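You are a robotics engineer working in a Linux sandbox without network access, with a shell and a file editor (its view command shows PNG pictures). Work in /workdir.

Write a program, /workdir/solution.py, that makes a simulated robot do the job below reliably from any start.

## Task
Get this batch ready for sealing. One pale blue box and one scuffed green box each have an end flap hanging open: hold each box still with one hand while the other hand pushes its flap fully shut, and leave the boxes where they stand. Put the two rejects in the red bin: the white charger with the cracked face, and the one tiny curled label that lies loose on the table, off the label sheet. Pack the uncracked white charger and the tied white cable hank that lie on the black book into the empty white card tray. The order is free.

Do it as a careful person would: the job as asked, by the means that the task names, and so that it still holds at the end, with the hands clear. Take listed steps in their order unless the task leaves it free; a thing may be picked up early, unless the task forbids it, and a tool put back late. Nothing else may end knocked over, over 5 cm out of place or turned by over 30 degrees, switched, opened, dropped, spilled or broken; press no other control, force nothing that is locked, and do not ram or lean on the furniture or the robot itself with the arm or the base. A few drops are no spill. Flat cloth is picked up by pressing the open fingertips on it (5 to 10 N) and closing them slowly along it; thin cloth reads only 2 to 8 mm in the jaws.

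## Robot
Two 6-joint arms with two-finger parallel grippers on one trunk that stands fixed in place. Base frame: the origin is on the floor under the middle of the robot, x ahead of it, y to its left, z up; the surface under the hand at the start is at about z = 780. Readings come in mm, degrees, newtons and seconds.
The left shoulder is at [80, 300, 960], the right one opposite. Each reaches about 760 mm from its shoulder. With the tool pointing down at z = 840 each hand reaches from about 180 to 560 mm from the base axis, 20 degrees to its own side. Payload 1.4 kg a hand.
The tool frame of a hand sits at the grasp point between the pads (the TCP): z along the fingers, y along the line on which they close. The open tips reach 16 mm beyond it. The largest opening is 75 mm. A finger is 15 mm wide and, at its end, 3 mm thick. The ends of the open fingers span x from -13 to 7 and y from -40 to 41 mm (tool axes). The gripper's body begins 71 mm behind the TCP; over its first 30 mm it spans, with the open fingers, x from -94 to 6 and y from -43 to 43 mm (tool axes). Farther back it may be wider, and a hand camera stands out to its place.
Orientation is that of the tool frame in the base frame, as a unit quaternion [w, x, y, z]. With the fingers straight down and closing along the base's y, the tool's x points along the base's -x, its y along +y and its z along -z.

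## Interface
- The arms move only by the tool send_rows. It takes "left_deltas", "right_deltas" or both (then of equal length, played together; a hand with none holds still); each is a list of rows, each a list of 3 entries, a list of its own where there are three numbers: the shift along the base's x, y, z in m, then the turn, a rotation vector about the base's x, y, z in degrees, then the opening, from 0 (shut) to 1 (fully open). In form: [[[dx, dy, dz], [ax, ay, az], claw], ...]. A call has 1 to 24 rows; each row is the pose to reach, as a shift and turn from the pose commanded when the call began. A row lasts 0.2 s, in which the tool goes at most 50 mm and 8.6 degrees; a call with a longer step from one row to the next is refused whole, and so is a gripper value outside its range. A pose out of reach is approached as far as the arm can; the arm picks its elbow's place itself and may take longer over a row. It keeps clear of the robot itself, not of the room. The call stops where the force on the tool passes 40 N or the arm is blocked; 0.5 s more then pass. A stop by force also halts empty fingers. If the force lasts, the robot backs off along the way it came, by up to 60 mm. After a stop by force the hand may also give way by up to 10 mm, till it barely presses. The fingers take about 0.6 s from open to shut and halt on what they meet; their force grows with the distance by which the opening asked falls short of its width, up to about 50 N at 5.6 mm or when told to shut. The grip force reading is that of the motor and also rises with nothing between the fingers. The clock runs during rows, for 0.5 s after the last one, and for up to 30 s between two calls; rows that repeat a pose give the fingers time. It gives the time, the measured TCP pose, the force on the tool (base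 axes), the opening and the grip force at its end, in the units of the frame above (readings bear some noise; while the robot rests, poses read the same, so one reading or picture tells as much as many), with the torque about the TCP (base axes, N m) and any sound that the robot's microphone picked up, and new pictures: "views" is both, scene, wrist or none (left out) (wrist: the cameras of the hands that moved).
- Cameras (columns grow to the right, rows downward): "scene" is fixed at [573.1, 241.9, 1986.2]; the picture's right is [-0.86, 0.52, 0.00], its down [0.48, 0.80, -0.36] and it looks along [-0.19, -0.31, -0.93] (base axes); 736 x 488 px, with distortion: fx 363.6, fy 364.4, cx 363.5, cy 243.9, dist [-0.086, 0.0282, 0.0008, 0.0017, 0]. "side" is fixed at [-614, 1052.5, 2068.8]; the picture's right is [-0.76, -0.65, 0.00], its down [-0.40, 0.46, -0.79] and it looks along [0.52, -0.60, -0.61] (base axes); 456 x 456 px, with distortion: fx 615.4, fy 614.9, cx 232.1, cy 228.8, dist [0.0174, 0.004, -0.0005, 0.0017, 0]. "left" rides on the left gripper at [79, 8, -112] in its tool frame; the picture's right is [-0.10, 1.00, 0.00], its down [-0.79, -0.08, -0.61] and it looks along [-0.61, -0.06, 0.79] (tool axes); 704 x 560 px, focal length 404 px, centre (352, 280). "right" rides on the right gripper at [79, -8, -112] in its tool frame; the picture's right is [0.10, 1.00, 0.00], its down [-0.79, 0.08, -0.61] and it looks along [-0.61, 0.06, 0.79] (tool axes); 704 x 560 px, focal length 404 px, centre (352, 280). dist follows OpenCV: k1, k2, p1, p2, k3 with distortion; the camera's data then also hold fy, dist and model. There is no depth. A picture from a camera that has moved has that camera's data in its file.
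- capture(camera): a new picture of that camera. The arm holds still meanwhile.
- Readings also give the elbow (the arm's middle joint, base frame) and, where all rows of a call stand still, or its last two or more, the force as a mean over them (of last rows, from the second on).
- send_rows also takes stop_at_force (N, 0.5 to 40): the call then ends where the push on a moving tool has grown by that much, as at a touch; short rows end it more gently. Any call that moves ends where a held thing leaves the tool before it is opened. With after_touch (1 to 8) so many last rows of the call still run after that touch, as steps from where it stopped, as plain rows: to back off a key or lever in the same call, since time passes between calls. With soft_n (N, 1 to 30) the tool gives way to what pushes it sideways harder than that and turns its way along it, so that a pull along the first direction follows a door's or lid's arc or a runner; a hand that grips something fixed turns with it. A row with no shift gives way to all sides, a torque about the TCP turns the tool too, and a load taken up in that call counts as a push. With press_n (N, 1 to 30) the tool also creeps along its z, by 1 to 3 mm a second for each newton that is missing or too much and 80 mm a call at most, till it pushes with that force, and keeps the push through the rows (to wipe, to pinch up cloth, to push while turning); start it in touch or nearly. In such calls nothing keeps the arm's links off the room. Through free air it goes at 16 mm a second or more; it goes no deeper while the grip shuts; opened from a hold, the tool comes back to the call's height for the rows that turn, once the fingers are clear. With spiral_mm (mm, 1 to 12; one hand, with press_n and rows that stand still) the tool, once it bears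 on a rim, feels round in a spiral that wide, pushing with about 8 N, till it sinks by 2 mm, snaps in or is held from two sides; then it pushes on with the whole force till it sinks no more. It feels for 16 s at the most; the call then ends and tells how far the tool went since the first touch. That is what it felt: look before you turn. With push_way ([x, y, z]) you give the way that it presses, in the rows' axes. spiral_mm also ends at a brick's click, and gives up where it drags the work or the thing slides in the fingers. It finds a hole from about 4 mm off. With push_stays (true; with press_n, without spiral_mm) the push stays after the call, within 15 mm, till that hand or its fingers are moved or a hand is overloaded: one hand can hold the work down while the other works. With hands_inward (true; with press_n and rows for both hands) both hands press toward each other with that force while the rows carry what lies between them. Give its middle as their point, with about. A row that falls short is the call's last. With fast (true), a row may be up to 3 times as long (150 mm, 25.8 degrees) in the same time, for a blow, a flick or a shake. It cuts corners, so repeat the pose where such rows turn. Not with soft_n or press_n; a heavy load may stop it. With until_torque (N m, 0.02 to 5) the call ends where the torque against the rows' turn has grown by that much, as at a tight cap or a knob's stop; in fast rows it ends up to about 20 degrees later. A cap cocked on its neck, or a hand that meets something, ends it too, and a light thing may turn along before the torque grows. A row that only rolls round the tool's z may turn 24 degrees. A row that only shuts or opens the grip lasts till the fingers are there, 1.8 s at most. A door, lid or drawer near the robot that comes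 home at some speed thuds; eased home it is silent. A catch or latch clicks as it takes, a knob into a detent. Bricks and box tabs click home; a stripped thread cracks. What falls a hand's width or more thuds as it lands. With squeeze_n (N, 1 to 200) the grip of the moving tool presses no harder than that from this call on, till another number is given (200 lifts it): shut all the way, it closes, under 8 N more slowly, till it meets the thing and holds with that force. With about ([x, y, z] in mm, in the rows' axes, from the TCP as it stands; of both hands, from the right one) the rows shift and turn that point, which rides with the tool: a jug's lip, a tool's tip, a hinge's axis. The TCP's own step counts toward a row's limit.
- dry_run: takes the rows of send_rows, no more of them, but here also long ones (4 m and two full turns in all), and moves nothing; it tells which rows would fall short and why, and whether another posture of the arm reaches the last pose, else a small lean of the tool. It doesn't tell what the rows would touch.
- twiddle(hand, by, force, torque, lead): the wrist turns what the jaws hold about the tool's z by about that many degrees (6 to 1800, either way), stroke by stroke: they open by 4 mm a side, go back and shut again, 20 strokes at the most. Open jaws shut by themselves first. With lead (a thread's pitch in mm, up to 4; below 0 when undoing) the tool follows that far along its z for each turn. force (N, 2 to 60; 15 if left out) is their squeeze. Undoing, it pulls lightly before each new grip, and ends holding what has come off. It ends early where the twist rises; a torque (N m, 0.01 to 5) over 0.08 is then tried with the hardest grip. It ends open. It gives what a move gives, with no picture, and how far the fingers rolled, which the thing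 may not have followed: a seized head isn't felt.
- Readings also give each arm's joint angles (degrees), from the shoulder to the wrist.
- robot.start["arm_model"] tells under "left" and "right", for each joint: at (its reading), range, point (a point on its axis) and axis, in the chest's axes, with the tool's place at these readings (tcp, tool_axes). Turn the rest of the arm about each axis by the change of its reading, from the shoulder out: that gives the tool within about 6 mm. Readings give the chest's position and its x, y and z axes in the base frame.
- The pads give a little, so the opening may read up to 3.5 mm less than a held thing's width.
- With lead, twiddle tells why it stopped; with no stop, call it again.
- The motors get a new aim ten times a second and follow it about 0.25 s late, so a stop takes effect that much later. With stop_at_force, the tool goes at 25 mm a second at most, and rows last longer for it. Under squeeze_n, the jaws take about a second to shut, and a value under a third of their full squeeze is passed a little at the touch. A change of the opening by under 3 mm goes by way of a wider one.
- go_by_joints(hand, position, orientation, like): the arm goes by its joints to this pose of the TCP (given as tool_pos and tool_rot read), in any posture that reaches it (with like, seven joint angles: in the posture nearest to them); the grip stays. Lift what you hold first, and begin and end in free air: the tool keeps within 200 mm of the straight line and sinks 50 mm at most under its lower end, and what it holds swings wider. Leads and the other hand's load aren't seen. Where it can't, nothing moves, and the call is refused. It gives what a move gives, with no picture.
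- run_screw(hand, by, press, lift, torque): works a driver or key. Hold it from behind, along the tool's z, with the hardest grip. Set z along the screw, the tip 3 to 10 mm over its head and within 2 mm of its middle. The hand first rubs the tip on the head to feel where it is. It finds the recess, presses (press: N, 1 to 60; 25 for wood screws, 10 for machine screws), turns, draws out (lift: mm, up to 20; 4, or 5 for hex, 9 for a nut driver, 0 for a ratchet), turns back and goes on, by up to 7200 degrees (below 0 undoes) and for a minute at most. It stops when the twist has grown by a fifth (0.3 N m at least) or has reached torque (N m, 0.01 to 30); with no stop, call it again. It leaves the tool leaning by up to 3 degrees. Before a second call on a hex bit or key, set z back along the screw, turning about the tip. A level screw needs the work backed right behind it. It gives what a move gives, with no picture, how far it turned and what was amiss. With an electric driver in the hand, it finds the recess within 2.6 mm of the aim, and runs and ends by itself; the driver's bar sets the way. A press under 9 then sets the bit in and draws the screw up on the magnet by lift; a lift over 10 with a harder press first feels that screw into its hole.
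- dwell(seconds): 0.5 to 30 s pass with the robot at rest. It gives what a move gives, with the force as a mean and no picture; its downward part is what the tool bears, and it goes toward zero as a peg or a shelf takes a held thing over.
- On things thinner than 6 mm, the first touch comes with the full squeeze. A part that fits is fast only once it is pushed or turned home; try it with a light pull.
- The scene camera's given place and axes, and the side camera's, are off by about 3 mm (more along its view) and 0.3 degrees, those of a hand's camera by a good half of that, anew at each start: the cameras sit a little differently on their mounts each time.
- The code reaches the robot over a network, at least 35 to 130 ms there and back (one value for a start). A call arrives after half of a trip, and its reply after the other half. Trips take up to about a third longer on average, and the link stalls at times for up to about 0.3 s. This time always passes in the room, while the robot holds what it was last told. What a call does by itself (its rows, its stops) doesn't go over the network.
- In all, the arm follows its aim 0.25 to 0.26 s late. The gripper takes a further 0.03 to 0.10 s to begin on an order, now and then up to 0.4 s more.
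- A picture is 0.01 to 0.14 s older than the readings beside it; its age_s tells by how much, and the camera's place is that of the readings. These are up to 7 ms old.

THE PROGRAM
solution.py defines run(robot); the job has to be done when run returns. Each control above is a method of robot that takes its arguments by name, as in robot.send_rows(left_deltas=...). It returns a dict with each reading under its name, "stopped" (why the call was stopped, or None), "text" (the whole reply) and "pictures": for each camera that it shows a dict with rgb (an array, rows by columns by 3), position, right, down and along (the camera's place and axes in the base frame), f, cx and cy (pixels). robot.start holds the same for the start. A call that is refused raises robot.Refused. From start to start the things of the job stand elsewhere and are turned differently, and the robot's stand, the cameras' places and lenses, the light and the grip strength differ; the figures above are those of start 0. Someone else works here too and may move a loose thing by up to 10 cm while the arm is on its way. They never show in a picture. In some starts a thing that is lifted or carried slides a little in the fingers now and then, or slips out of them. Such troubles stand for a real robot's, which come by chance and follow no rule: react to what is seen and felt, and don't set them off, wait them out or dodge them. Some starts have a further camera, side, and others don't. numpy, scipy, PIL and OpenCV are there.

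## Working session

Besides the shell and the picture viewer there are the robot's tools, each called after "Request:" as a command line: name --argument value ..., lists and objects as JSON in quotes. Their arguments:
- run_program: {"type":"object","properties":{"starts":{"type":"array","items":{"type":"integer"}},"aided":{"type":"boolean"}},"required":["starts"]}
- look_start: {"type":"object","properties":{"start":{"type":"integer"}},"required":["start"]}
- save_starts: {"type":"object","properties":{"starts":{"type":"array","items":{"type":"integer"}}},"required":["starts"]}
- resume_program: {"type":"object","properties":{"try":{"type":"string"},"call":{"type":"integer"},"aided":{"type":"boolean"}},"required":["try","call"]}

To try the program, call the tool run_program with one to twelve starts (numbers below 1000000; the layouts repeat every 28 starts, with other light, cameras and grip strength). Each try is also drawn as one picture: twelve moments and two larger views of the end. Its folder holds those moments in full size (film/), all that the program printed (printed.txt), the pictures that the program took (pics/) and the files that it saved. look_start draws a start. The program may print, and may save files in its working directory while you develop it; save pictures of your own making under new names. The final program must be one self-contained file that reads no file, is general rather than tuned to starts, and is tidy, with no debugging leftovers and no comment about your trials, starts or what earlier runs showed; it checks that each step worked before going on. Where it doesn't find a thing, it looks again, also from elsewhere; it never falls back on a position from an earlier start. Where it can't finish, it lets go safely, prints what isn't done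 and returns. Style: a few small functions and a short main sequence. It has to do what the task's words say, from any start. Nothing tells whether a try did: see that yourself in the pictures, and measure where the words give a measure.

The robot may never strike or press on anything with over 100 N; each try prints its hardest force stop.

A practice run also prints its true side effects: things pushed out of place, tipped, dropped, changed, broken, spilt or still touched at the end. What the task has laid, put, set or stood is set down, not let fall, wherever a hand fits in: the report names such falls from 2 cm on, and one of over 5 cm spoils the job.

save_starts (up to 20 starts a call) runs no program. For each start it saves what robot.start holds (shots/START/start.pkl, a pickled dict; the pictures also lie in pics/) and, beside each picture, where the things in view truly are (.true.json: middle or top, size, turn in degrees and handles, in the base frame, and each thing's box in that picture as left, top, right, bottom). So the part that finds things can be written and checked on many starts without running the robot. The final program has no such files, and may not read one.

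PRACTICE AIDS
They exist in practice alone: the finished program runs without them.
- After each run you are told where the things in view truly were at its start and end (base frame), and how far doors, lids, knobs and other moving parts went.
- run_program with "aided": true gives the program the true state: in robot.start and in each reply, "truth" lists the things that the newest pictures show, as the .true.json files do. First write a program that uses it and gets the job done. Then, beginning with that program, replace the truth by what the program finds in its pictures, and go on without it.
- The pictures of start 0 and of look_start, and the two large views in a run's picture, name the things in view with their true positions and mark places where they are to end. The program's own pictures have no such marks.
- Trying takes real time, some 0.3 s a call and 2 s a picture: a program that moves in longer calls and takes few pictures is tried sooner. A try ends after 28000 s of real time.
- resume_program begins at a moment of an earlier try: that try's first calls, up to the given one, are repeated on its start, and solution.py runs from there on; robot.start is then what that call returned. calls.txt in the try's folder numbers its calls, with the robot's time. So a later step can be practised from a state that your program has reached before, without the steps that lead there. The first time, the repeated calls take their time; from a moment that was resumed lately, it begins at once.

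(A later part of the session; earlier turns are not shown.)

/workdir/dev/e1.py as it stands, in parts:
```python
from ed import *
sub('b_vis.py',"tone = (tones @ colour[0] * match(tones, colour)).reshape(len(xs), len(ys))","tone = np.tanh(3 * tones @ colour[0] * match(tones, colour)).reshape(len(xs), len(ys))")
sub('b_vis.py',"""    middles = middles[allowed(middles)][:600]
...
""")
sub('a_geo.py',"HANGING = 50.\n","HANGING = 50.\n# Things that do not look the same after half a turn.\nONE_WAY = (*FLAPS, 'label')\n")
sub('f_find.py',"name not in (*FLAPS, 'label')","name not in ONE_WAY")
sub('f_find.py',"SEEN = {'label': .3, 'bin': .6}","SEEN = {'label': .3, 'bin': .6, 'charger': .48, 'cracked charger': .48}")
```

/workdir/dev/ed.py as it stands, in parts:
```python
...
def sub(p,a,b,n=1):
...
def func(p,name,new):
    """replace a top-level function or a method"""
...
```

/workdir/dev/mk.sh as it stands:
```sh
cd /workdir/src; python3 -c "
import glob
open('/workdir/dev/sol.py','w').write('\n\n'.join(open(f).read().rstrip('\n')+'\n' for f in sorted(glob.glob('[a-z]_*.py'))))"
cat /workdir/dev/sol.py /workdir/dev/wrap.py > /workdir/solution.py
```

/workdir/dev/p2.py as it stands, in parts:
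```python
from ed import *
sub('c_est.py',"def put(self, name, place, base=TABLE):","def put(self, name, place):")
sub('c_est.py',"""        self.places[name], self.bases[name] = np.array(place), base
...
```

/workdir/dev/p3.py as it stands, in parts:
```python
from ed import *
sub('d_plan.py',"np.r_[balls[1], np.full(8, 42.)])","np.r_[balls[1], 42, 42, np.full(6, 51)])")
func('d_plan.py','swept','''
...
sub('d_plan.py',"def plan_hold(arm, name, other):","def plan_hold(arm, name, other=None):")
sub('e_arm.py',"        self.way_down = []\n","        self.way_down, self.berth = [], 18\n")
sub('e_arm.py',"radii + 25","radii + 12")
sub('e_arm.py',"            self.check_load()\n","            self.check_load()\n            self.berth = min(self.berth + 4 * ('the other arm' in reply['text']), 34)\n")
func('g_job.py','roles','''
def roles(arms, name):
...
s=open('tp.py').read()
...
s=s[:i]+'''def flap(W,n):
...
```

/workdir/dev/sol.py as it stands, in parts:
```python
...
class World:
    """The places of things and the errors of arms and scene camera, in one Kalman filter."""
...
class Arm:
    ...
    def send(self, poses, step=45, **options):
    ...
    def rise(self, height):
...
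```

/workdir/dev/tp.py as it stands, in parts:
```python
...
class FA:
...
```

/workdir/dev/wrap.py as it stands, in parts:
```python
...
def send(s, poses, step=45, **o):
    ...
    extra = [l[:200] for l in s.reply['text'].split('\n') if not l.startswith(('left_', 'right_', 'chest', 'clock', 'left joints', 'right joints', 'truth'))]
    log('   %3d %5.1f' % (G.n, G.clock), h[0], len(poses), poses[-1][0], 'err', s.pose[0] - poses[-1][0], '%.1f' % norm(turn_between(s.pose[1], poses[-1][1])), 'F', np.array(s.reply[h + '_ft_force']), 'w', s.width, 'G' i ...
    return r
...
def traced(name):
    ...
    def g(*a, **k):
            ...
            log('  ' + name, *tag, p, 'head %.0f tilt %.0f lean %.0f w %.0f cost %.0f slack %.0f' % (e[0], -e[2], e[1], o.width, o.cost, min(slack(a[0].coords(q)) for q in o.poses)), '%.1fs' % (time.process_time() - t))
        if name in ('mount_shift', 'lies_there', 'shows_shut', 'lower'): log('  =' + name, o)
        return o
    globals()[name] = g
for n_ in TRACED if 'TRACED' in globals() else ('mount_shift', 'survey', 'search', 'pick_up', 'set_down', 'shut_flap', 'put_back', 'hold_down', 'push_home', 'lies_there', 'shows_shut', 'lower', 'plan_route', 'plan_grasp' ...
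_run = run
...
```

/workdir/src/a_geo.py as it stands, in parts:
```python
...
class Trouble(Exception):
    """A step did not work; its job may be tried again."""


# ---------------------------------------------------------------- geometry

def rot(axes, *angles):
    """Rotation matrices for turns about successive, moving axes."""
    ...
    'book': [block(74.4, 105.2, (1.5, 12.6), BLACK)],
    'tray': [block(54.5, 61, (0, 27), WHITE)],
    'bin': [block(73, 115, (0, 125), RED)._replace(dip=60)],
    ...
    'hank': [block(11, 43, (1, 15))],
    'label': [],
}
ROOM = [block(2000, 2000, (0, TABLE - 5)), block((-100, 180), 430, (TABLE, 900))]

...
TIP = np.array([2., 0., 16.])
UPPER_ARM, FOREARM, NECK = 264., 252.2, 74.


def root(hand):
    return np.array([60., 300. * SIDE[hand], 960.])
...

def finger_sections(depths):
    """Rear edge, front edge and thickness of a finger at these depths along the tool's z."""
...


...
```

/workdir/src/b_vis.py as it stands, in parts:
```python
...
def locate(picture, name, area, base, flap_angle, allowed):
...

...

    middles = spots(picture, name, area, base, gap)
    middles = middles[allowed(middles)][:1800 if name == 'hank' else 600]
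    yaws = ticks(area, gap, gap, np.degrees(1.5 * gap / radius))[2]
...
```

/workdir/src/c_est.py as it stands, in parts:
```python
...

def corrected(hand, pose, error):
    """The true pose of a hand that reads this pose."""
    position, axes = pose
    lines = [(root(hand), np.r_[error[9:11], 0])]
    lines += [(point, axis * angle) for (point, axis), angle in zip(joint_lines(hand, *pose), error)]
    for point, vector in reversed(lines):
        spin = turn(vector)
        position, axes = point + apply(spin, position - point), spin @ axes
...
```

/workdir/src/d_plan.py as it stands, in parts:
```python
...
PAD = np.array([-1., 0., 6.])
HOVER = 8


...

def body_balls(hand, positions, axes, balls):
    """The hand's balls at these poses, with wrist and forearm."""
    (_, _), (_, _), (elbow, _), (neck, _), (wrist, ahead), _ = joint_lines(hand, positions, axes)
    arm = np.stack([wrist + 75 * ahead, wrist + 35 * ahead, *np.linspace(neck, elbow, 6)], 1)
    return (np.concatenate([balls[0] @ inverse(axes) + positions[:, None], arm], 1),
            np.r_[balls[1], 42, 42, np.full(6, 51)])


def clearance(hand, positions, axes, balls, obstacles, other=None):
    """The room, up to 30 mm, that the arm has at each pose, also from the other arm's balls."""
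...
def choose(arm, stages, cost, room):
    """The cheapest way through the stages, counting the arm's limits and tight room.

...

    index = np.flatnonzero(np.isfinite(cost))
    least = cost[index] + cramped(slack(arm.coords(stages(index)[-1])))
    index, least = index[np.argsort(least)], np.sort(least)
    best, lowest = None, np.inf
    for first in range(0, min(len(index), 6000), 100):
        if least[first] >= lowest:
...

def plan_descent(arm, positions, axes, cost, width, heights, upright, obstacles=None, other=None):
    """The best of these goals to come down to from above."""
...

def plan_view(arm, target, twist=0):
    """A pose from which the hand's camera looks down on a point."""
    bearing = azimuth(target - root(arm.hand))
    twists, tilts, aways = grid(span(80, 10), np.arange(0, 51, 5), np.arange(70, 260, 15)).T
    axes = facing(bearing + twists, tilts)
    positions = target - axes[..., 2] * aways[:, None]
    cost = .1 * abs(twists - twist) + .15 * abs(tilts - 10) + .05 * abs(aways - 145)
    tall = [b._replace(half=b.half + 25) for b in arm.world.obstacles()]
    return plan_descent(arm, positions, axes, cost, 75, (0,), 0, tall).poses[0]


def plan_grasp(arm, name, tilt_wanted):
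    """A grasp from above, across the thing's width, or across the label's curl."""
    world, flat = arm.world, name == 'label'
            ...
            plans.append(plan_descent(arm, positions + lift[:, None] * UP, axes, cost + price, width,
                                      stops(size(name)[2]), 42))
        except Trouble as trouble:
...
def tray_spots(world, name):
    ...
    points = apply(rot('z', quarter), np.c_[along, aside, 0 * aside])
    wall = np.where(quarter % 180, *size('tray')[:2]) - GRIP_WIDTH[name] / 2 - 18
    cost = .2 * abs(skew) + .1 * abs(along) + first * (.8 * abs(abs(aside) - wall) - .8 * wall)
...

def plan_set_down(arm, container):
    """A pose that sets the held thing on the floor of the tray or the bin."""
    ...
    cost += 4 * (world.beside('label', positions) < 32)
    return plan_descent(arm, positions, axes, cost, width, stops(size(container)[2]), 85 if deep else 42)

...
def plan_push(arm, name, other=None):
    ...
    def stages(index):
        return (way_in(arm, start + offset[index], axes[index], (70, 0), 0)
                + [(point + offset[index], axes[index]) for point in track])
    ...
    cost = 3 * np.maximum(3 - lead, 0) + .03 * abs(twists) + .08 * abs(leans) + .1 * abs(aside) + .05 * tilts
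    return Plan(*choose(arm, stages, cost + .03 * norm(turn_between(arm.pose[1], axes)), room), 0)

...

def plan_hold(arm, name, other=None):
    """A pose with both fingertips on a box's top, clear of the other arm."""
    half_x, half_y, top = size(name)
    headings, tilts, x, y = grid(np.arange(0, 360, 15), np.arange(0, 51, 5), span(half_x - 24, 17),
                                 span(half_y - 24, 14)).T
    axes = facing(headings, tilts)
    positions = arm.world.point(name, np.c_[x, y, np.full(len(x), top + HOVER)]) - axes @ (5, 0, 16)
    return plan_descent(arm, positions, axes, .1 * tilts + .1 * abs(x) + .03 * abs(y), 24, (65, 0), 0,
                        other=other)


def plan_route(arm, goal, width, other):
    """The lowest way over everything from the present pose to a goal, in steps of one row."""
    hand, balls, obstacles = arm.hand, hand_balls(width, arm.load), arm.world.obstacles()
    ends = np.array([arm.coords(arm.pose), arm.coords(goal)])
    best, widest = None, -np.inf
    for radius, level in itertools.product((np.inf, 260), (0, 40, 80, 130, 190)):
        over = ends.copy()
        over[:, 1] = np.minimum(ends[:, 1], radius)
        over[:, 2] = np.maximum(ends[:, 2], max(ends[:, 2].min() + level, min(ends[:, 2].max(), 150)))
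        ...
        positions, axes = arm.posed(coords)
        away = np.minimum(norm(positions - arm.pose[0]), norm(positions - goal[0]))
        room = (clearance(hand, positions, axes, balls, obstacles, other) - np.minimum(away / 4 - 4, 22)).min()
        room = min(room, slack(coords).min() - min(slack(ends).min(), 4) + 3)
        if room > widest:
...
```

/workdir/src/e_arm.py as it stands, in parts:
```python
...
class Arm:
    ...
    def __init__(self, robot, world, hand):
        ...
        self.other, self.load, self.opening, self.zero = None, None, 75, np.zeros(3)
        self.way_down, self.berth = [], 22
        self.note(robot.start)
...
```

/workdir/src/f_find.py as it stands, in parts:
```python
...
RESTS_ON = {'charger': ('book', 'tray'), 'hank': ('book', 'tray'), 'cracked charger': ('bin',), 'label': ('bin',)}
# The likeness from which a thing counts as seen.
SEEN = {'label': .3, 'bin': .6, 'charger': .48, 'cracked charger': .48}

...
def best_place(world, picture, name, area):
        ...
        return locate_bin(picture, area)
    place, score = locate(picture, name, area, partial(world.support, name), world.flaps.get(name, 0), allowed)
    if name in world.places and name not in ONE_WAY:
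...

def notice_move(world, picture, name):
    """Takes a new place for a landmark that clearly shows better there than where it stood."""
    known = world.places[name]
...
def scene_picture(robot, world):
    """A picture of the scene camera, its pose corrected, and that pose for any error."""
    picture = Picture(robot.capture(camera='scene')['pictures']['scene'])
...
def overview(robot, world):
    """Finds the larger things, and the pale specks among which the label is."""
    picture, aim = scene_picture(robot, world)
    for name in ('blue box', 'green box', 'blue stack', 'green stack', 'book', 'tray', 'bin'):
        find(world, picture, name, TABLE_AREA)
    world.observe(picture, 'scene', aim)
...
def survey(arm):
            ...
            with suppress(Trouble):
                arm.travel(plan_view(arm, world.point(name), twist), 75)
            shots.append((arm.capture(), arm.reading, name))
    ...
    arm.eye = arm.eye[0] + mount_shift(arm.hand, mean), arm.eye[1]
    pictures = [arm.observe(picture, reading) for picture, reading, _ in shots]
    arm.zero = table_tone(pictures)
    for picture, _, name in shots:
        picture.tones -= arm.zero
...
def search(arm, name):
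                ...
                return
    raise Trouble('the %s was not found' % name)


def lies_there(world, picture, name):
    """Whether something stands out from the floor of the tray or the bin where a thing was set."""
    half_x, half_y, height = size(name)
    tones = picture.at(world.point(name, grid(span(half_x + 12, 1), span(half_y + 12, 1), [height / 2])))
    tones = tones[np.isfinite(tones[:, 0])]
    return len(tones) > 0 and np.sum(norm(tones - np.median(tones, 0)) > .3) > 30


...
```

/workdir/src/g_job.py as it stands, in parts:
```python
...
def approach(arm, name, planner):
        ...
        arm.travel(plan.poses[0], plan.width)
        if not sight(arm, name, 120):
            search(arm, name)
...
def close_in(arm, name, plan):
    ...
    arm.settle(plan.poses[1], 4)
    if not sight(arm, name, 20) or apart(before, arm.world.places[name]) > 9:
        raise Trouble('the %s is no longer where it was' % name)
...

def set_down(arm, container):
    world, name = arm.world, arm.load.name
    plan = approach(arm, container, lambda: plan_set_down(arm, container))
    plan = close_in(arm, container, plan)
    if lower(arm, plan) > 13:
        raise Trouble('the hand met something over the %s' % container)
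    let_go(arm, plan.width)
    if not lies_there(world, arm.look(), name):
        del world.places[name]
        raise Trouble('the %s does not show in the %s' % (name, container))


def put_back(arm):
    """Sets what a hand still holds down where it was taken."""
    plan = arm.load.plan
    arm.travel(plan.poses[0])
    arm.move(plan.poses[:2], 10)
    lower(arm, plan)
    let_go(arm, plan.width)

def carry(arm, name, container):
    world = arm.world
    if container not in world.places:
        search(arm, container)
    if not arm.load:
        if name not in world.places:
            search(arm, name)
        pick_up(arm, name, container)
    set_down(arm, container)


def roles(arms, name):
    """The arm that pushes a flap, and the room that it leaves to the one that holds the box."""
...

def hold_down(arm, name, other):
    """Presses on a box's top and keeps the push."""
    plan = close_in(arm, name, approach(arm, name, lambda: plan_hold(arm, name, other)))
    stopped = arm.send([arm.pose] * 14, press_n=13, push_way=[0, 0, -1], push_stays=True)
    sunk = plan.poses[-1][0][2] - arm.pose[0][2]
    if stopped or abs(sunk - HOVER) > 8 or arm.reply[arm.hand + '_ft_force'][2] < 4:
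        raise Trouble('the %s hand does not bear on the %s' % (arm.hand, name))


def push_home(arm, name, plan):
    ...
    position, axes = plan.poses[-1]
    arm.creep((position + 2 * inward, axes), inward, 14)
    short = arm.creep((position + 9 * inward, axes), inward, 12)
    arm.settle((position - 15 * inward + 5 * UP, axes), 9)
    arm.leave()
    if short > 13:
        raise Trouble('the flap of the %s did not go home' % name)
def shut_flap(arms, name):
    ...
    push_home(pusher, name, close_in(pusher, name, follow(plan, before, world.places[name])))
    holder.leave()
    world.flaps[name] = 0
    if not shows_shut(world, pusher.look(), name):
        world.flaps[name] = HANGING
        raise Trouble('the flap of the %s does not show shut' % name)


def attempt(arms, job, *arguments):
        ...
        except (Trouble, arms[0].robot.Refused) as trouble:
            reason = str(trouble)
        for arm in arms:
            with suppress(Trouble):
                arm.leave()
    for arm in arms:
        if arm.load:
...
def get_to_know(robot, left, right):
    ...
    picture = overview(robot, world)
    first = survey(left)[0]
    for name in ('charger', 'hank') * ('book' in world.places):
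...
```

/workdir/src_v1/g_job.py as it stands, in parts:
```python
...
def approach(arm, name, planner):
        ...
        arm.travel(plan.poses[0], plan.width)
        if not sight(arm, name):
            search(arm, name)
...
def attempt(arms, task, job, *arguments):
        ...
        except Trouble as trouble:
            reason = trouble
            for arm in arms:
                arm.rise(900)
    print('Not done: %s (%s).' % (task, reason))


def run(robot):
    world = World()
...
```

View /workdir/m.png

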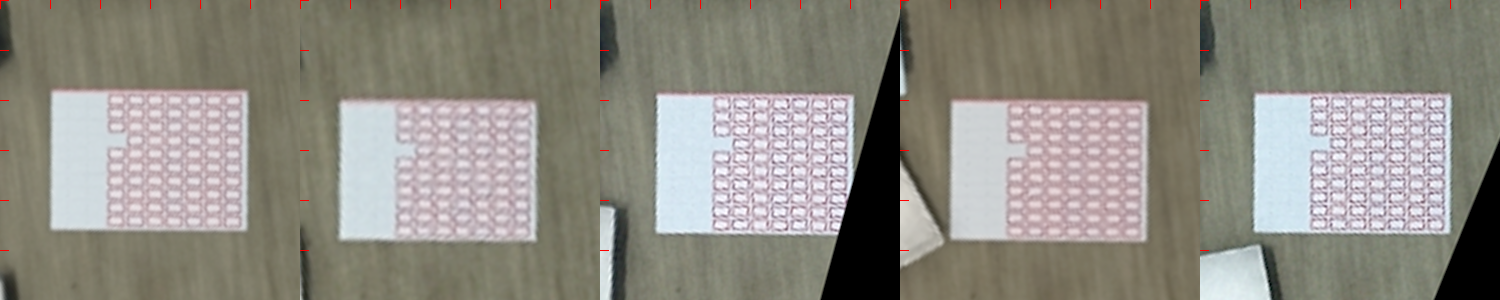

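```bash
cd /workdir/dev; cp -r ../src ../src_v3; cat > e2.py <<'E'
from ed import *
sub('b_vis.py',"[:1800 if","[:3000 if")
sub('a_geo.py','''    """A step did not work; its job may be tried again."""
''','''    """A step did not work; its job may be tried again."""


class Missing(Trouble):
    """A thing shows nowhere."""
''')
sub('a_geo.py',"    'tray': [block(54.5","    'sheet': [block(70, 98.5, (0, .4), WHITE)],\n    'tray': [block(54.5")
sub('a_geo.py',"    'label': [],\n","    'label': [],\n    'sheet': [],\n")
sub('a_geo.py',"NECK = 264., 252.2, 74.\n","NECK = 264., 252.2, 74.\n# How the joints give, in N mm a degree, from the shoulder out.\nSTIFFNESS = (1400, 1400, 1400, 210, 175, 175)\n")
sub('a_geo.py','def finger_sections(','''def swung(pose, lines):
    """A pose after turns about lines, each a point and a rotation vector, from the shoulder out."""
    position, axes = pose
    for point, vector in reversed(lines):
        spin = turn(vector)
        position, axes = point + apply(spin, position - point), spin @ axes
    return position, axes


def pressing(hand, pose, force):
    """The pose to ask for so that the soft joints press the fingertips straight down in this one."""
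    tip = pose[0] + pose[1] @ TIP
    return swung(pose, [(point, axis * (np.cross(tip - point, -force * UP) * axis).sum(-1, keepdims=True) / stiffness)
                        for (point, axis), stiffness in zip(joint_lines(hand, *pose), STIFFNESS)])


def finger_sections(''')
func('c_est.py','corrected','''
def corrected(hand, pose, error):
    """The true pose of a hand that reads this pose."""
    joints = [(point, axis * angle) for (point, axis), angle in zip(joint_lines(hand, *pose), error)]
    position, axes = swung(pose, [(root(hand), np.r_[error[9:11], 0])] + joints)
    return position + error[6:9] + error[14:17], turn(error[11:14]) @ axes
''')
func('d_plan.py','body_balls','''
def body_balls(hand, positions, axes, balls):
    """The hand's balls at these poses, with those of wrist, forearm and upper arm."""
    _, (shoulder, _), (elbow, _), (neck, _), (wrist, ahead), _ = joint_lines(hand, positions, axes)
    arm = np.stack([wrist + 75 * ahead, wrist + 35 * ahead, *np.linspace(neck, elbow, 6),
                    *np.linspace(elbow, shoulder, 6)[1:-1]], 1)
    return (np.concatenate([balls[0] @ inverse(axes) + positions[:, None], arm], 1),
            np.r_[balls[1], 42, 42, np.full(6, 51), np.full(4, 35)])
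''')
func('d_plan.py','stops','''
def stops(top, rim=0):
    """The stops on the way down past a top or a rim: each one's height over the goal, and how far
    it is drawn back toward the wrist. Drawn back, the camera sees the near side of a wide rim."""
    heights = np.r_[max(95, top + 40), top + 15, np.linspace(top + 3, 0, 3 + int(top / 50))]
    backs = np.maximum(heights - max(42, top - 40), 0)
    backs[:2] += rim
    heights[1:3] += rim / 10
    return list(zip(heights, backs))
''')
func('d_plan.py','way_in','''
def way_in(arm, positions, axes, halts):
    """Poses at these stops over goals. Those that are drawn back keep within the arm's reach."""
    poses = []
    for height, back in halts:
        pose = positions + height * UP - back * axes[..., 2] * (1, 1, 0), axes
        poses.append(arm.posed(within_reach(arm.coords(pose))) if back else pose)
    return poses
''')
func('d_plan.py','plan_descent','''
def plan_descent(arm, positions, axes, cost, width, halts, obstacles):
    """The best of these goals to come down to from above."""
    balls = hand_balls(width, arm.load)

    def stages(index):
        return way_in(arm, positions[index], axes[index], halts)

    def room(index):
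        return np.min([clearance(arm.hand, *pose, balls, obstacles) for pose in stages(index)], 0)

    return Plan(*choose(arm, stages, cost, room), width)
''')
sub('d_plan.py',"""    index = np.flatnonzero(np.isfinite(cost))
    least = cost[index] + cramped(slack(arm.coords(stages(index)[-1])))
""","""    index = np.flatnonzero(np.isfinite(cost))
    goals = stages(index)[-1]
    cost[index] += .03 * norm(turn_between(arm.pose[1], goals[1]))
    least = cost[index] + cramped(slack(arm.coords(goals)))
""")
sub('d_plan.py',"counting the arm's limits and tight room.","counting the wrist's turn, limits and tight room.")
func('d_plan.py','plan_view','''
def plan_view(arm, target, twist=0):
    """A pose from which the hand's camera looks down on a point."""
    bearing = azimuth(target - root(arm.hand))
    twists, tilts, aways = grid(span(80, 10), np.arange(0, 51, 5), np.arange(70, 260, 15)).T
    axes = facing(bearing + twists, tilts)
    positions = target - axes[..., 2] * aways[:, None]
    obstacles, eyes = arm.world.obstacles(), positions + axes @ arm.eye[0]
    cost = .1 * abs(twists - twist) + .15 * abs(tilts - 10) + .05 * abs(aways - 145)
    cost += 10 * np.any([hidden(eyes, target + 8 * UP, b) for b in obstacles], 0)
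    tall = [b._replace(half=b.half + 25) for b in obstacles]
    return plan_descent(arm, positions, axes, cost, 75, [(0, 0)], tall).poses[0]
''')
sub('d_plan.py',"across the thing's width, or across the label's curl.","across the thing's width; the label is taken by the ends of its fold.")
sub('d_plan.py',"stops(size(name)[2]), 42))","stops(size(name)[2]), world.obstacles()))")
sub('d_plan.py',"""    return plan_descent(arm, positions, axes, cost, width, stops(size(container)[2]), 85 if deep else 42)""",
"""    halts = stops(size(container)[2], 0 if deep else 55)
    return plan_descent(arm, positions, axes, cost, width, halts, world.obstacles())""")
sub('d_plan.py',"axes[index], (70, 0), 0)","axes[index], [(70, 70), (0, 0)])")
sub('d_plan.py',"cost + .03 * norm(turn_between(arm.pose[1], axes)), room), 0)","cost, room), 0)")
func('d_plan.py','plan_hold','''
def plan_hold(arm, name, other=None):
    """A way to press both fingertips on a box's top, clear of the other arm."""
    (half_x, half_y, top), balls, obstacles = size(name), hand_balls(24), arm.world.obstacles()
    headings, tilts, x, y = grid(np.arange(0, 360, 15), np.arange(0, 51, 5), span(half_x - 24, 17),
                                 span(half_y - 24, 14)).T
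    axes = facing(headings, tilts)
    positions = arm.world.point(name, np.c_[x, y, np.full(len(x), top)]) - axes @ (5, 0, 16)

    def stages(index):
        touch = positions[index], axes[index]
        return way_in(arm, *touch, [(HOVER + 65, 65), (HOVER, 0)]) + [pressing(arm.hand, touch, HOLDING_FORCE)]

    def room(index):
        return np.min([clearance(arm.hand, *pose, balls, blocks, other)
                       for pose, blocks in zip(stages(index), (obstacles, obstacles, []))], 0)

    return Plan(*choose(arm, stages, .1 * tilts + .1 * abs(x) + .03 * abs(y), room), 24)
''')
sub('d_plan.py',"HOVER = 8\n","HOVER, HOLDING_FORCE = 8, 15\n")
sub('d_plan.py',"""    best, widest = None, -np.inf
""","""    cramped = min(clearance(hand, *arm.posed(ends[:1]), balls, obstacles, other)[0], 0)
    best, widest = None, -np.inf
""")
sub('d_plan.py',"""        away = np.minimum(norm(positions - arm.pose[0]), norm(positions - goal[0]))
        room = (clearance(hand, positions, axes, balls, obstacles, other) - np.minimum(away / 4 - 4, 22)).min()
""","""        wanted = np.minimum(norm(positions - arm.pose[0]) / 4 + cramped, norm(positions - goal[0]) / 4)
        room = (clearance(hand, positions, axes, balls, obstacles, other) - np.minimum(wanted - 4, 22)).min()
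""")
# arm
sub('e_arm.py',"self.way_down, self.berth = [], 22","self.way_down, self.preload, self.berth = [], None, 22")
func('e_arm.py','leave','''
    def press(self, touch, beyond):
        """Bears on what it touches in one pose by asking for one beyond it, till it leaves."""
        self.preload = touch[0] - beyond[0], touch[1] @ inverse(beyond[1])
        self.move([touch, beyond, beyond], 5)

    def leave(self):
        """Eases off and goes back up the way that the hand came down."""
        if self.preload:
            (shift, spin), self.preload = self.preload, None
            self.move([(self.pose[0] + shift, spin @ self.pose[1])], 6)
        if self.way_down:
            top, *lower = self.way_down
            self.move([pose for pose in lower[::-1] if pose[0][2] > self.pose[0][2]] + [top], 8)
            self.way_down = []
            self.settle(top, 10)
''')
func('e_arm.py','observe','''
    def frame(self, picture, reading):
        """Sets a picture into the room, the hand blanked out; gives its camera's pose for any error."""
        def aim(error):
            position, axes = corrected(self.hand, reading, error)
            return position + axes @ self.eye[0], axes @ self.eye[1]

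        picture.position, picture.axes = self.eye
        for hull in hand_hulls(self.width):
            picture.blank(hull, 4)
        if self.load:
            picture.blank(corners(self.load), 14)
        self.world.arm_moved(self.hand, self.seen_from, reading)
        self.seen_from = reading
        picture.position, picture.axes = aim(self.world.state[self.world.slot[self.hand]])
        return aim
''')
func('e_arm.py','look','''
    def look(self):
        """A new picture, after learning from the landmarks in it."""
        picture = self.capture()
        self.world.observe(picture, self.hand, self.frame(picture, self.reading))
        return picture
''')
# finding
sub('f_find.py',"""# The likeness from which a thing counts as seen.
SEEN = {'label': .3, 'bin': .6, 'charger': .48, 'cracked charger': .48}""","""# The likeness from which a thing counts as seen, and under which a container counts as gone.
SEEN = {**dict.fromkeys(SHAPES, .45), 'label': .3, 'hank': .38, 'bin': .6, 'charger': .48, 'cracked charger': .48}
GONE = {'tray': .28, 'bin': .6}""")
sub('f_find.py',"""    place, score = locate(picture""","""    if name in FLAPS and name in world.places:
        area[:, 2] = world.places[name][2] + np.array([-.5, .5]) * min(np.ptp(area[:, 2]), 120)
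    place, score = locate(picture""")
func('f_find.py','find','''
def find(world, picture, name, area, strictness=1.):
    """Takes a thing's place from a picture; tells whether it shows there."""
    place, score = best_place(world, picture, name, area)
    seen = score > strictness * SEEN[name]
    if seen:
        world.put(name, place)
    return seen
''')
func('f_find.py','notice_move','''
def in_place(world, picture, name):
    """Whether a landmark shows where it stood. Where it clearly shows better, it gets its new place."""
    known = world.places[name]
    there = best_place(world, picture, name, around(known, 7, 4))[1]
    place, score = best_place(world, picture, name, around(known, 120, 45))
    moved = apart(place, known) > 8 and score > max(SEEN[name], there + (.05 if name == 'bin' else .12))
    if moved:
        world.put(name, place)
    world.forget(world.slot[name], .98)
    return not moved and there > GONE.get(name, -1)
''')
sub('f_find.py',"'book', 'tray', 'bin'):\n        find","'book', 'sheet', 'tray', 'bin'):\n        find")
sub('f_find.py','"""Finds the larger things, and the pale specks among which the label is."""','"""Finds the larger things in a picture of the scene camera."""')
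sub('f_find.py',"""    pictures = [arm.observe(picture, reading) for picture, reading, _ in shots]
    arm.zero = table_tone(pictures)
""","""    for picture, reading, _ in shots:
        world.observe(picture, arm.hand, arm.frame(picture, reading))
    arm.zero = table_tone([picture for picture, *_ in shots])
""")
sub('f_find.py',"""            notice_move(world, picture, name)
    return pictures""","""            in_place(world, picture, name)
    return shots[0][0]""")
sub('g_job.py',"survey(left)[0]","survey(left)")
func('f_find.py','sight','''
def sight(arm, name, close=False):
    """Looks from where the hand is and updates a thing's place; tells whether it shows."""
    world = arm.world
    if name not in LANDMARKS:
        picture, place = arm.look(), world.places[name]
        return find(world, picture, name, *((around(place, 20, 25), .7) if close else (around(place, 120), 1)))
    picture = arm.capture()
    aim = arm.frame(picture, arm.reading)
    steady = arm.other.preload is not None or in_place(world, picture, name)
    world.observe(picture, arm.hand, aim)
    return steady
''')
sub('f_find.py',"raise Trouble('the %s was not found'","raise Missing('the %s was not found'")
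func('f_find.py','lies_there','''
def lies_there(world, picture, name):
    """Whether something stands out from the even floor of the tray or the bin where a thing should lie."""
    xs, ys = (span(max(half + 4, 20), 1) for half in size(name)[:2])
    tones = picture.at(world.point(name, grid(xs, ys, [size(name)[2] / 2]))).reshape(len(xs), len(ys), 3)
    return np.sum(norm(tones - gaussian_filter(tones, (3, 3, 0))) > .15) > 30
''')
# jobs
sub('g_job.py',"sight(arm, name, 120)","sight(arm, name)")
sub('g_job.py',"sight(arm, name, 20)","sight(arm, name, close=True)")
func('g_job.py','set_down','''
def set_down(arm, container):
    plan = approach(arm, container, lambda: plan_set_down(arm, container))
    plan = close_in(arm, container, plan)
    if lower(arm, plan) > 13:
        raise Trouble('the hand met something over the %s' % container)
    let_go(arm, plan.width)


def check_inside(arm, name, container):
    """Looks for a thing in its container, from where the hand is and then from a better place."""
    world = arm.world
    if not lies_there(world, arm.look(), name):
        arm.travel(plan_view(arm, world.point(name)), 75)
        if not lies_there(world, arm.look(), name):
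            del world.places[name]
            raise Trouble('the %s does not show in the %s' % (name, container))
''')
func('g_job.py','carry','''
def carry(arm, name, container):
    world = arm.world
    for thing in (container,) if arm.load else (container, name):
        if thing not in world.places:
            search(arm, thing)
    if not world.holds(container, name):
        if not arm.load:
            pick_up(arm, name, container)
        set_down(arm, container)
    check_inside(arm, name, container)
''')
func('g_job.py','hold_down','''
def hold_down(arm, name, other):
    """Presses on a box's top and keeps the push."""
    _, (position, axes), beyond = close_in(arm, name, approach(arm, name, lambda: plan_hold(arm, name, other))).poses
    touch = position - HOVER * UP, axes
    arm.press(touch, beyond)
    if abs(arm.pose[0][2] - touch[0][2]) > 8 or arm.reply[arm.hand + '_ft_force'][2] < 6:
        raise Trouble('the %s hand does not bear on the %s' % (arm.hand, name))
''')
sub('g_job.py',"""    arm.creep((position + 2 * inward, axes), inward, 14)
    short = arm.creep((position + 9 * inward, axes), inward, 12)
""","""    short = arm.creep((position + 6 * inward, axes), inward, 25)
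""")
sub('g_job.py',"short > 13","short > 10")
sub('g_job.py',"""    holder.leave()
    world.flaps[name] = 0
    if not shows_shut(world, pusher.look(), name):
""","""    world.flaps[name] = 0
    world.forget(world.slot[name], .95)
    shut = shows_shut(world, pusher.look(), name)
    holder.leave()
    if not shut:
""")
sub('g_job.py',"""            reason = str(trouble)
        for arm in arms:
            with suppress(Trouble):
                arm.leave()
""","""            reason = trouble
        for arm in sorted(arms, key=lambda arm: arm.preload is not None):
            with suppress(Trouble):
                arm.leave()
        if isinstance(reason, Missing):
            break
""")
w=open('wrap.py').read()
w=w.replace("'F', np.array(s.reply[h + '_ft_force']), 'w'","'F', np.array(s.reply[h + '_ft_force']), *(('H', s.other.pose[0], np.array(s.reply[s.other.hand + '_ft_force'])) if s.other.preload else ()), 'w'")
w=w.replace("'shows_shut', 'lower'): log","'shows_shut', 'lower', 'in_place'): log").replace("'lower', 'plan_route'","'lower', 'in_place', 'plan_route'")
open('wrap.py','w').write(w)
E
python3 e2.py; sh mk.sh; cat /workdir/runs/013*/log.txt | grep "best [0-9] \(book\|blue stack\|green stack\|blue box\|green box\)" | sed 's/.*best [0-9]* //; s/\[.*\] \([-0-9.]*\) d.*/\1/' | sort | tr '\n' ';'; cat tp.py
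```

```text
blue box 0.58;blue box 0.66;blue box 0.70;blue box 0.72;blue box 0.79;blue box 0.87;blue stack 0.46;blue stack 0.47;blue stack 0.48;blue stack 0.56;blue stack 0.61;blue stack 0.81;book 0.57;book 0.59;book 0.63;book 0.64;book 0.64;book 0.67;book 0.68;book 0.69;book 0.71;book 0.71;book 0.75;book 0.86;green box 0.52;green box 0.55;green box 0.58;green box 0.61;green box 0.61;green box 0.64;green stack 0.65;green stack 0.69;green stack 0.69;green stack 0.70;green stack 0.72;green stack 0.72;from tv import *
import sys
class FA:
    coords=Arm.coords; posed=Arm.posed
    def __init__(s,w,h): s.world=w; s.hand=h; s.load=None; s.pose=arm_pose(h,np.array([0,300,150,10,0,0.]))
def mkworld(s):
    d,Tr=load_start(s); W=World()
    for n in NM: W.put(n,true_place(n,Tr))
    o=Tr['blue'][:2]-[470,-110]
    W.put('green stack',(680+o[0],-200+o[1],95)); W.put('blue stack',(675+o[0],-375+o[1],93))
    return W
def desc(a,pl,k=-1):
    p,R=pl.poses[k]; e=Rotation.from_matrix(R@DOWN).as_euler('ZXY',degrees=True)
    return 'c%.0f t%.0f l%.0f z%.0f sl%.0f rm%.0f'%(pl.cost,-e[2],e[1],p[2],min(slack(a.coords(q)) for q in pl.poses),min(clearance(a.hand,p[None],R[None],hand_balls(pl.width,a.load),a.world.obstacles())[0] for p,R in pl.poses))
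def carry(W,h,n,c):
    a=FA(W,h); out=n[:5]+': '
    try:
        g=plan_grasp(a,n,tilt_for(W,h,c)); out+=desc(a,g)
        p,R=g.poses[-1]; a.load=Load(n,(W.point(n)-p)@R,R.T@rot('z',W.places[n][2]),None); del W.places[n]; a.pose=g.poses[0]
        q=plan_set_down(a,c); out+=' > '+desc(a,q); plan_route(a,q.poses[0],q.width,None)
        p,R=q.poses[-1]; A=R@a.load.axes; out+=' d%.0f'%np.degrees(np.arccos(min(A[2,2],1)))
        W.put(n,np.r_[(p+R@a.load.origin)[:2],azimuth(A[:,0])])
    except Trouble as t: out+=' !!! '+str(t)
    return out
def flap(W,n):
    a,b=FA(W,'left'),FA(W,'right'); a.other=b; b.other=a; a.berth=b.berth=int(os.environ.get('B',18))
    try:
        p,sp=roles((a,b),n); x=plan_push(p,n,sp); y=plan_hold(p.other,n,swept(p,x)); r=n[:5]+' '+p.hand[0]+' '+desc(p,x,-1)+' hold '+desc(p.other,y)
    except Trouble: r=n+' !!!'
    W.flaps[n]=0
    return r
import os
if __name__=='__main__':
  for s in (map(int,sys.argv[2:]) if sys.argv[2:] else [s for s in range(28) if s!=17]):
    W=mkworld(s); t0=time.time(); m=sys.argv[1]; o=[]
    if 'b' in m: o+=[carry(W,'right',n,'bin') for n in('label','cracked charger')]
    if 't' in m: o+=[carry(W,'left',n,'tray') for n in('charger','hank')]
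    if 'f' in m: o+=[flap(W,n) for n in FLAPS]
    print(s,' | '.join(o),'%.0fs'%(time.time()-t0),flush=True)
```

```bash
cd /workdir/dev; cat > e3.py <<'E'
from ed import *
sub('f_find.py',"""SEEN = {**dict.fromkeys(SHAPES, .45), 'label': .3, 'hank': .38, 'bin': .6, 'charger': .48, 'cracked charger': .48}""",
"""SEEN = {'blue box': .42, 'green box': .42, 'blue stack': .3, 'green stack': .3, 'book': .42, 'sheet': .42,
        'tray': .45, 'bin': .6, 'charger': .48, 'cracked charger': .48, 'hank': .38, 'label': .3}""")
E
python3 e3.py; sh mk.sh; (OMP_NUM_THREADS=1 B=22 timeout 560 python3 tp.py f 0 1 2 3 4 5 6 7 8 9 10 11 12 13 > f.txt 2>&1 &) ; OMP_NUM_THREADS=1 timeout 560 python3 tp.py t; cat f.txt
```

```text
0 charg: c5 t5 l0 z812 sl19 rm8 > c-7 t5 l0 z801 sl16 rm5 d0 | hank: c3 t5 l0 z812 sl27 rm8 > c9 t5 l-10 z802 sl21 rm6 d10 12s
1 charg: c5 t20 l0 z813 sl16 rm8 > c-8 t20 l0 z802 sl28 rm7 d0 | hank: c4 t20 l0 z813 sl20 rm8 > c11 t20 l0 z801 sl10 rm4 d0 12s
2 charg: c6 t10 l0 z813 sl23 rm8 > c-8 t10 l0 z802 sl29 rm6 d0 | hank: c5 t5 l0 z812 sl15 rm8 > c9 t5 l0 z800 sl17 rm4 d0 13s
3 charg: c6 t15 l0 z813 sl14 rm8 > c-7 t15 l0 z802 sl18 rm5 d0 | hank: c3 t10 l0 z813 sl25 rm8 > c12 t10 l10 z803 sl25 rm5 d10 16s
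4 charg: c3 t30 l0 z813 sl41 rm8 > c-6 t35 l0 z803 sl23 rm5 d5 | hank: c5 t30 l0 z813 sl24 rm8 > c21 t35 l-10 z806 sl12 rm4 d11 17s
5 charg: c4 t15 l0 z813 sl27 rm8 > c-9 t15 l0 z802 sl24 rm7 d0 | hank: c3 t15 l0 z813 sl34 rm8 > c10 t15 l0 z801 sl11 rm4 d0 13s
6 charg: c3 t35 l0 z813 sl52 rm8 > c-3 t35 l0 z801 sl32 rm7 d0 | hank: c5 t35 l-0 z813 sl25 rm8 > c36 t35 l10 z802 sl20 rm0 d10 17s
7 charg: c5 t25 l0 z813 sl22 rm8 > c-2 t25 l0 z802 sl33 rm7 d0 | hank: c3 t25 l0 z813 sl49 rm8 > c37 t35 l0 z808 sl57 rm0 d10 17s
8 charg: c3 t20 l0 z813 sl37 rm8 > c-7 t20 l0 z802 sl25 rm7 d0 | hank: c3 t20 l0 z813 sl22 rm8 > c13 t25 l0 z805 sl18 rm5 d5 17s
9 charg: c3 t35 l0 z813 sl52 rm8 > c-9 t35 l0 z801 sl36 rm7 d0 | hank: c8 t35 l0 z813 sl10 rm8 > c17 t35 l0 z801 sl34 rm2 d0 17s
10 charg: c3 t20 l0 z813 sl38 rm8 > c-5 t20 l0 z802 sl15 rm5 d0 | hank: c15 t20 l-8 z816 sl10 rm6 > c17 t20 l10 z806 sl13 rm5 d18 17s
11 charg: c3 t5 l0 z812 sl22 rm8 > c-5 t5 l0 z801 sl14 rm5 d0 | hank: c3 t5 l0 z812 sl22 rm8 > c11 t5 l10 z802 sl25 rm6 d10 17s
12 charg: c4 t10 l0 z813 sl20 rm8 > c-8 t10 l0 z802 sl23 rm5 d0 | hank: c5 t5 l0 z812 sl25 rm8 > c11 t5 l-10 z802 sl24 rm6 d10 16s
13 charg: c8 t45 l0 z812 sl11 rm8 > c4 t50 l0 z802 sl18 rm6 d5 | hank: c4 t45 l-0 z812 sl50 rm8 > c44 t55 l10 z807 sl23 rm0 d14 18s
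14 charg: c3 t35 l0 z813 sl43 rm8 > c-3 t35 l0 z801 sl22 rm7 d0 | hank: c3 t35 l0 z813 sl55 rm8 > c37 t35 l-10 z802 sl17 rm0 d10 17s
15 charg: c3 t30 l0 z813 sl43 rm8 > c-3 t35 l0 z803 sl17 rm7 d5 | hank: c6 t30 l0 z813 sl14 rm8 > c24 t30 l-20 z804 sl20 rm3 d20 17s
16 charg: c9 t20 l0 z813 sl8 rm8 > c-7 t20 l0 z802 sl23 rm7 d0 | hank: c3 t20 l0 z813 sl32 rm8 > c11 t20 l0 z801 sl10 rm4 d0 13s
18 charg: c4 t20 l0 z813 sl27 rm8 > c-8 t20 l0 z802 sl25 rm7 d0 | hank: c6 t20 l0 z813 sl17 rm8 > c14 t25 l0 z805 sl24 rm5 d5 17s
19 charg: c3 t30 l0 z813 sl45 rm8 > c-4 t30 l0 z802 sl26 rm6 d0 | hank: c3 t30 l0 z813 sl51 rm8 > c30 t25 l0 z805 sl17 rm1 d5 17s
20 charg: c5 t5 l0 z812 sl24 rm8 > c-3 t-0 l0 z804 sl12 rm6 d5 | hank: c3 t5 l0 z812 sl26 rm8 > c15 t5 l10 z802 sl24 rm4 d10 17s
21 charg: c12 t5 l4 z815 sl8 rm8 > c-7 t5 l10 z806 sl17 rm7 d6 | hank: c9 t5 l0 z812 sl8 rm8 > c5 t5 l0 z800 sl15 rm7 d0 9s
22 charg: c5 t15 l0 z813 sl21 rm8 > c-9 t15 l0 z802 sl24 rm7 d0 | hank: c2 t15 l0 z813 sl38 rm8 > c12 t20 l0 z804 sl26 rm5 d5 14s
23 charg: c5 t15 l0 z813 sl28 rm8 > c-3 t15 l0 z802 sl8 rm7 d0 | hank: c5 t15 l0 z813 sl21 rm8 > c19 t15 l10 z803 sl25 rm3 d10 17s
24 charg: c3 t20 l0 z813 sl32 rm8 > c-6 t20 l0 z802 sl9 rm5 d0 | hank: c3 t20 l0 z813 sl39 rm8 > c17 t25 l-10 z806 sl11 rm6 d11 16s
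25 charg: c5 t45 l0 z812 sl33 rm8 > c10 t55 l10 z807 sl12 rm7 d14 | hank: c3 t45 l-0 z812 sl57 rm8 > c43 t55 l-10 z807 sl15 rm0 d14 11s
26 charg: c8 t30 l0 z813 sl8 rm8 > c-3 t30 l0 z802 sl38 rm6 d0 | hank: c5 t30 l0 z813 sl16 rm8 > c32 t25 l0 z805 sl19 rm1 d5 16s
27 charg: c3 t25 l0 z813 sl38 rm8 > c-10 t25 l0 z802 sl37 rm7 d0 | hank: c8 t25 l0 z813 sl11 rm8 > c10 t25 l0 z801 sl32 rm4 d0 11s
0 blue  l c11 t25 l20 z831 sl47 rm-0 hold c14 t39 l8 z792 sl16 rm-5 | green r c9 t50 l0 z801 sl27 rm-1 hold c3 t-1 l4 z802 sl23 rm-16 39s
1 blue box !!! | green r c9 t25 l20 z803 sl45 rm-1 hold c5 t5 l5 z788 sl22 rm-17 29s
2 blue box !!! | green r c9 t50 l0 z801 sl32 rm-1 hold c3 t-1 l3 z806 sl25 rm-17 37s
3 blue  l c11 t25 l20 z831 sl53 rm-0 hold c24 t39 l9 z783 sl8 rm-10 | green r c9 t25 l20 z803 sl38 rm-1 hold c4 t-1 l5 z797 sl19 rm-16 38s
4 blue  l c10 t50 l-20 z828 sl18 rm-1 hold c13 t37 l10 z776 sl40 rm-26 | green r c9 t25 l20 z803 sl42 rm-1 hold c5 t8 l5 z784 sl25 rm-17 25s
5 blue  l c11 t25 l20 z831 sl53 rm-0 hold c24 t39 l9 z783 sl8 rm-10 | green r c9 t25 l20 z803 sl38 rm-1 hold c4 t-1 l5 z797 sl19 rm-16 40s
6 blue  l c12 t45 l20 z829 sl28 rm-1 hold c13 t39 l9 z790 sl20 rm-15 | green r c9 t25 l20 z803 sl30 rm-1 hold c5 t5 l5 z791 sl24 rm-17 38s
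7 blue  l c11 t30 l20 z831 sl38 rm-0 hold c16 t40 l8 z789 sl10 rm-8 | green r c9 t25 l20 z803 sl33 rm-1 hold c4 t2 l4 z795 sl21 rm-15 38s
8 blue  r c8 t50 l0 z829 sl35 rm-1 hold c13 t30 l-9 z741 sl18 rm-53 | green r c9 t25 l20 z803 sl55 rm-1 hold c4 t2 l4 z795 sl22 rm-15 30s
9 blue box !!! | green r c9 t25 l20 z803 sl45 rm-1 hold c5 t5 l5 z788 sl22 rm-17 29s
10 blue  r c8 t50 l0 z829 sl35 rm-1 hold c13 t30 l-9 z741 sl18 rm-53 | green r c9 t25 l20 z803 sl55 rm-1 hold c4 t2 l4 z795 sl22 rm-15 29s
11 blue  r c11 t0 l-30 z831 sl21 rm0 hold c29 t34 l-11 z752 sl1 rm-42 | green r c10 t50 l0 z801 sl25 rm-1 hold c4 t-1 l4 z797 sl19 rm-17 38s
```

```bash
cd /workdir/dev; cat > e4.py <<'E'
from ed import *
sub('d_plan.py',"""    return plan_descent(arm, positions, axes, cost, width, halts, world.obstacles())""",
"""    return plan_descent(arm, positions, axes, cost, width - 6, halts, world.obstacles())._replace(width=width)""")
sub('d_plan.py',"GRIP_WIDTH[name] / 2 - 18","GRIP_WIDTH[name] / 2 - 17")
E
python3 e4.py; sh mk.sh; cat > k5.py <<'E'
from tp import *
for s in map(int,sys.argv[1:]):
    W=mkworld(s); n='blue box'; print(s,W.places[n],W.places['bin'])
    for B in (22,14,6):
      a,b=FA(W,'left'),FA(W,'right'); a.other=b; b.other=a; a.berth=b.berth=B
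      for p in (a,b):
        h=p.other
        for hf in (0,1):
            st='';
            try:
                sp=None
                if hf: st='hold0'; y=plan_hold(h,n); sp=swept(h,y)
                st='push'; x=plan_push(p,n,sp); st='hold'; y=plan_hold(h,n,swept(p,x)); print(' ',B,p.hand,hf,desc(p,x),'|',desc(h,y,1),desc(h,y))
            except Trouble: print(' ',B,p.hand,hf,'fail',st)
E
(OMP_NUM_THREADS=1 python3 k5.py 1 > f.txt &); OMP_NUM_THREADS=1 python3 k5.py 2; sleep 5; cat f.txt
```

```text
2 [470. -60. -90.] [ 451. -412.  -94.]
  22 left 0 fail hold
  22 left 1 fail push
  22 right 0 fail hold
  22 right 1 fail push
  14 left 0 fail hold
  14 left 1 fail push
  14 right 0 fail hold
  14 right 1 c66 t-0 l40 z829 sl5 rm-3 | c7 t25 l0 z866 sl29 rm-29 c7 t11 l-1 z789 sl29 rm-29
  6 left 0 c11 t-0 l30 z831 sl40 rm0 | c30 t50 l0 z863 sl9 rm-9 c30 t41 l7 z797 sl9 rm-9
  6 left 1 c58 t-0 l-40 z829 sl7 rm-3 | c5 t15 l0 z866 sl23 rm-29 c5 t6 l-2 z808 sl23 rm-29
  6 right 0 c11 t0 l-30 z831 sl42 rm0 | c16 t50 l0 z863 sl13 rm-17 c16 t39 l-9 z777 sl13 rm-17
  6 right 1 c19 t20 l40 z829 sl8 rm-2 | c6 t25 l0 z866 sl29 rm-29 c6 t11 l-1 z789 sl29 rm-29
1 [ 570. -160.  -90.] [ 548. -615.  123.]
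  22 left 0 fail hold
  22 left 1 fail push
  22 right 0 fail hold
  22 right 1 fail push
  14 left 0 c8 t50 l-10 z829 sl31 rm-1 | c15 t50 l0 z863 sl17 rm-17 c15 t38 l10 z776 sl17 rm-17
  14 left 1 fail push
  14 right 0 fail hold
  14 right 1 fail push
  6 left 0 c8 t50 l-10 z829 sl31 rm-1 | c12 t50 l0 z863 sl24 rm-15 c12 t38 l9 z779 sl24 rm-15
  6 left 1 fail push
  6 right 0 fail hold
  6 right 1 c57 t55 l30 z826 sl10 rm-2 | c10 t50 l-0 z863 sl32 rm-58 c10 t27 l-0 z734 sl32 rm-58
13 blue box !!! | green r c9 t25 l20 z803 sl45 rm-1 hold c5 t5 l5 z788 sl22 rm-17 44s
```

```bash
cd /workdir; cat dev/sol.py - > solution.py <<'E'

def run(robot):
    import re
    np.set_printoptions(precision=1, suppress=True)
    world = World()
    left, right = Arm(robot, world, 'left'), Arm(robot, world, 'right')
    left.other, right.other = right, left
    right.opening = 24; left.opening = 0
    left.rise(60); right.rise(60)
    R = facing(30, 40); P = np.array([490, -110, 841.]) - R @ (5, 0, 16)
    right.move([(P + 80 * UP, R)]); right.move([(P + 8 * UP, R)], 10); right.settle((P + 8 * UP, R), 3)
    def probe(tag):
        out = []
        for A, x, z in ((facing(-30, 30), 400, 830), (facing(-30, 30), 340, 830), (facing(-60, 40, 40), 380, 800), (facing(0, 0), 350, 900), (facing(-30, 20), 480, 900)):
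            p0, a0 = left.reading
            ys = 130 - 12 * np.arange(24)
            rows = [[((np.array([x, y, z]) - p0) / 1000).tolist(), turn_between(a0, A).tolist(), 0] for y in ys]
            t = robot.dry_run(left_deltas=rows)['text']
            if tag == 'a' and not out: print(t[:500])
            m = re.search(r'[Rr]ows? (\d+)[^\n]*other arm', t); k = int(m[1]) - 1 if m else 23
            L = np.array([x, ys[k], z], float)[None], A[None]
            def gap(pose):
                c, r = body_balls('right', pose[0][None], pose[1][None], hand_balls(24))
                return clearance('left', *L, hand_balls(0), [], (c[0], r + 40))[0] + 40
            out.append((k if m else None, round(gap(right.pose)), round(gap(B))))
        print(tag, right.pose[0], right.reply['right_ft_force'], out)
    B = pressing('right', (P, R), 15); print(B[0] - P, turn_between(R, B[1]))
    probe('a')
    right.press((P, R), B)
    probe('b')
    left.send([(left.pose[0] + (0, 0, -200), left.pose[1])], 10, stop_at_force=3)
    print(left.reply['stopped'], right.pose[0], right.reply['right_ft_force'])
    left.rise(40)
    print(left.reply['stopped'], right.pose[0], right.reply['right_ft_force'])
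    right.leave(); print(right.pose[0] - P, turn_between(R, right.pose[1]), right.reply['right_ft_force'])
    right.rise(60)
E
```

```text
(no output)
```

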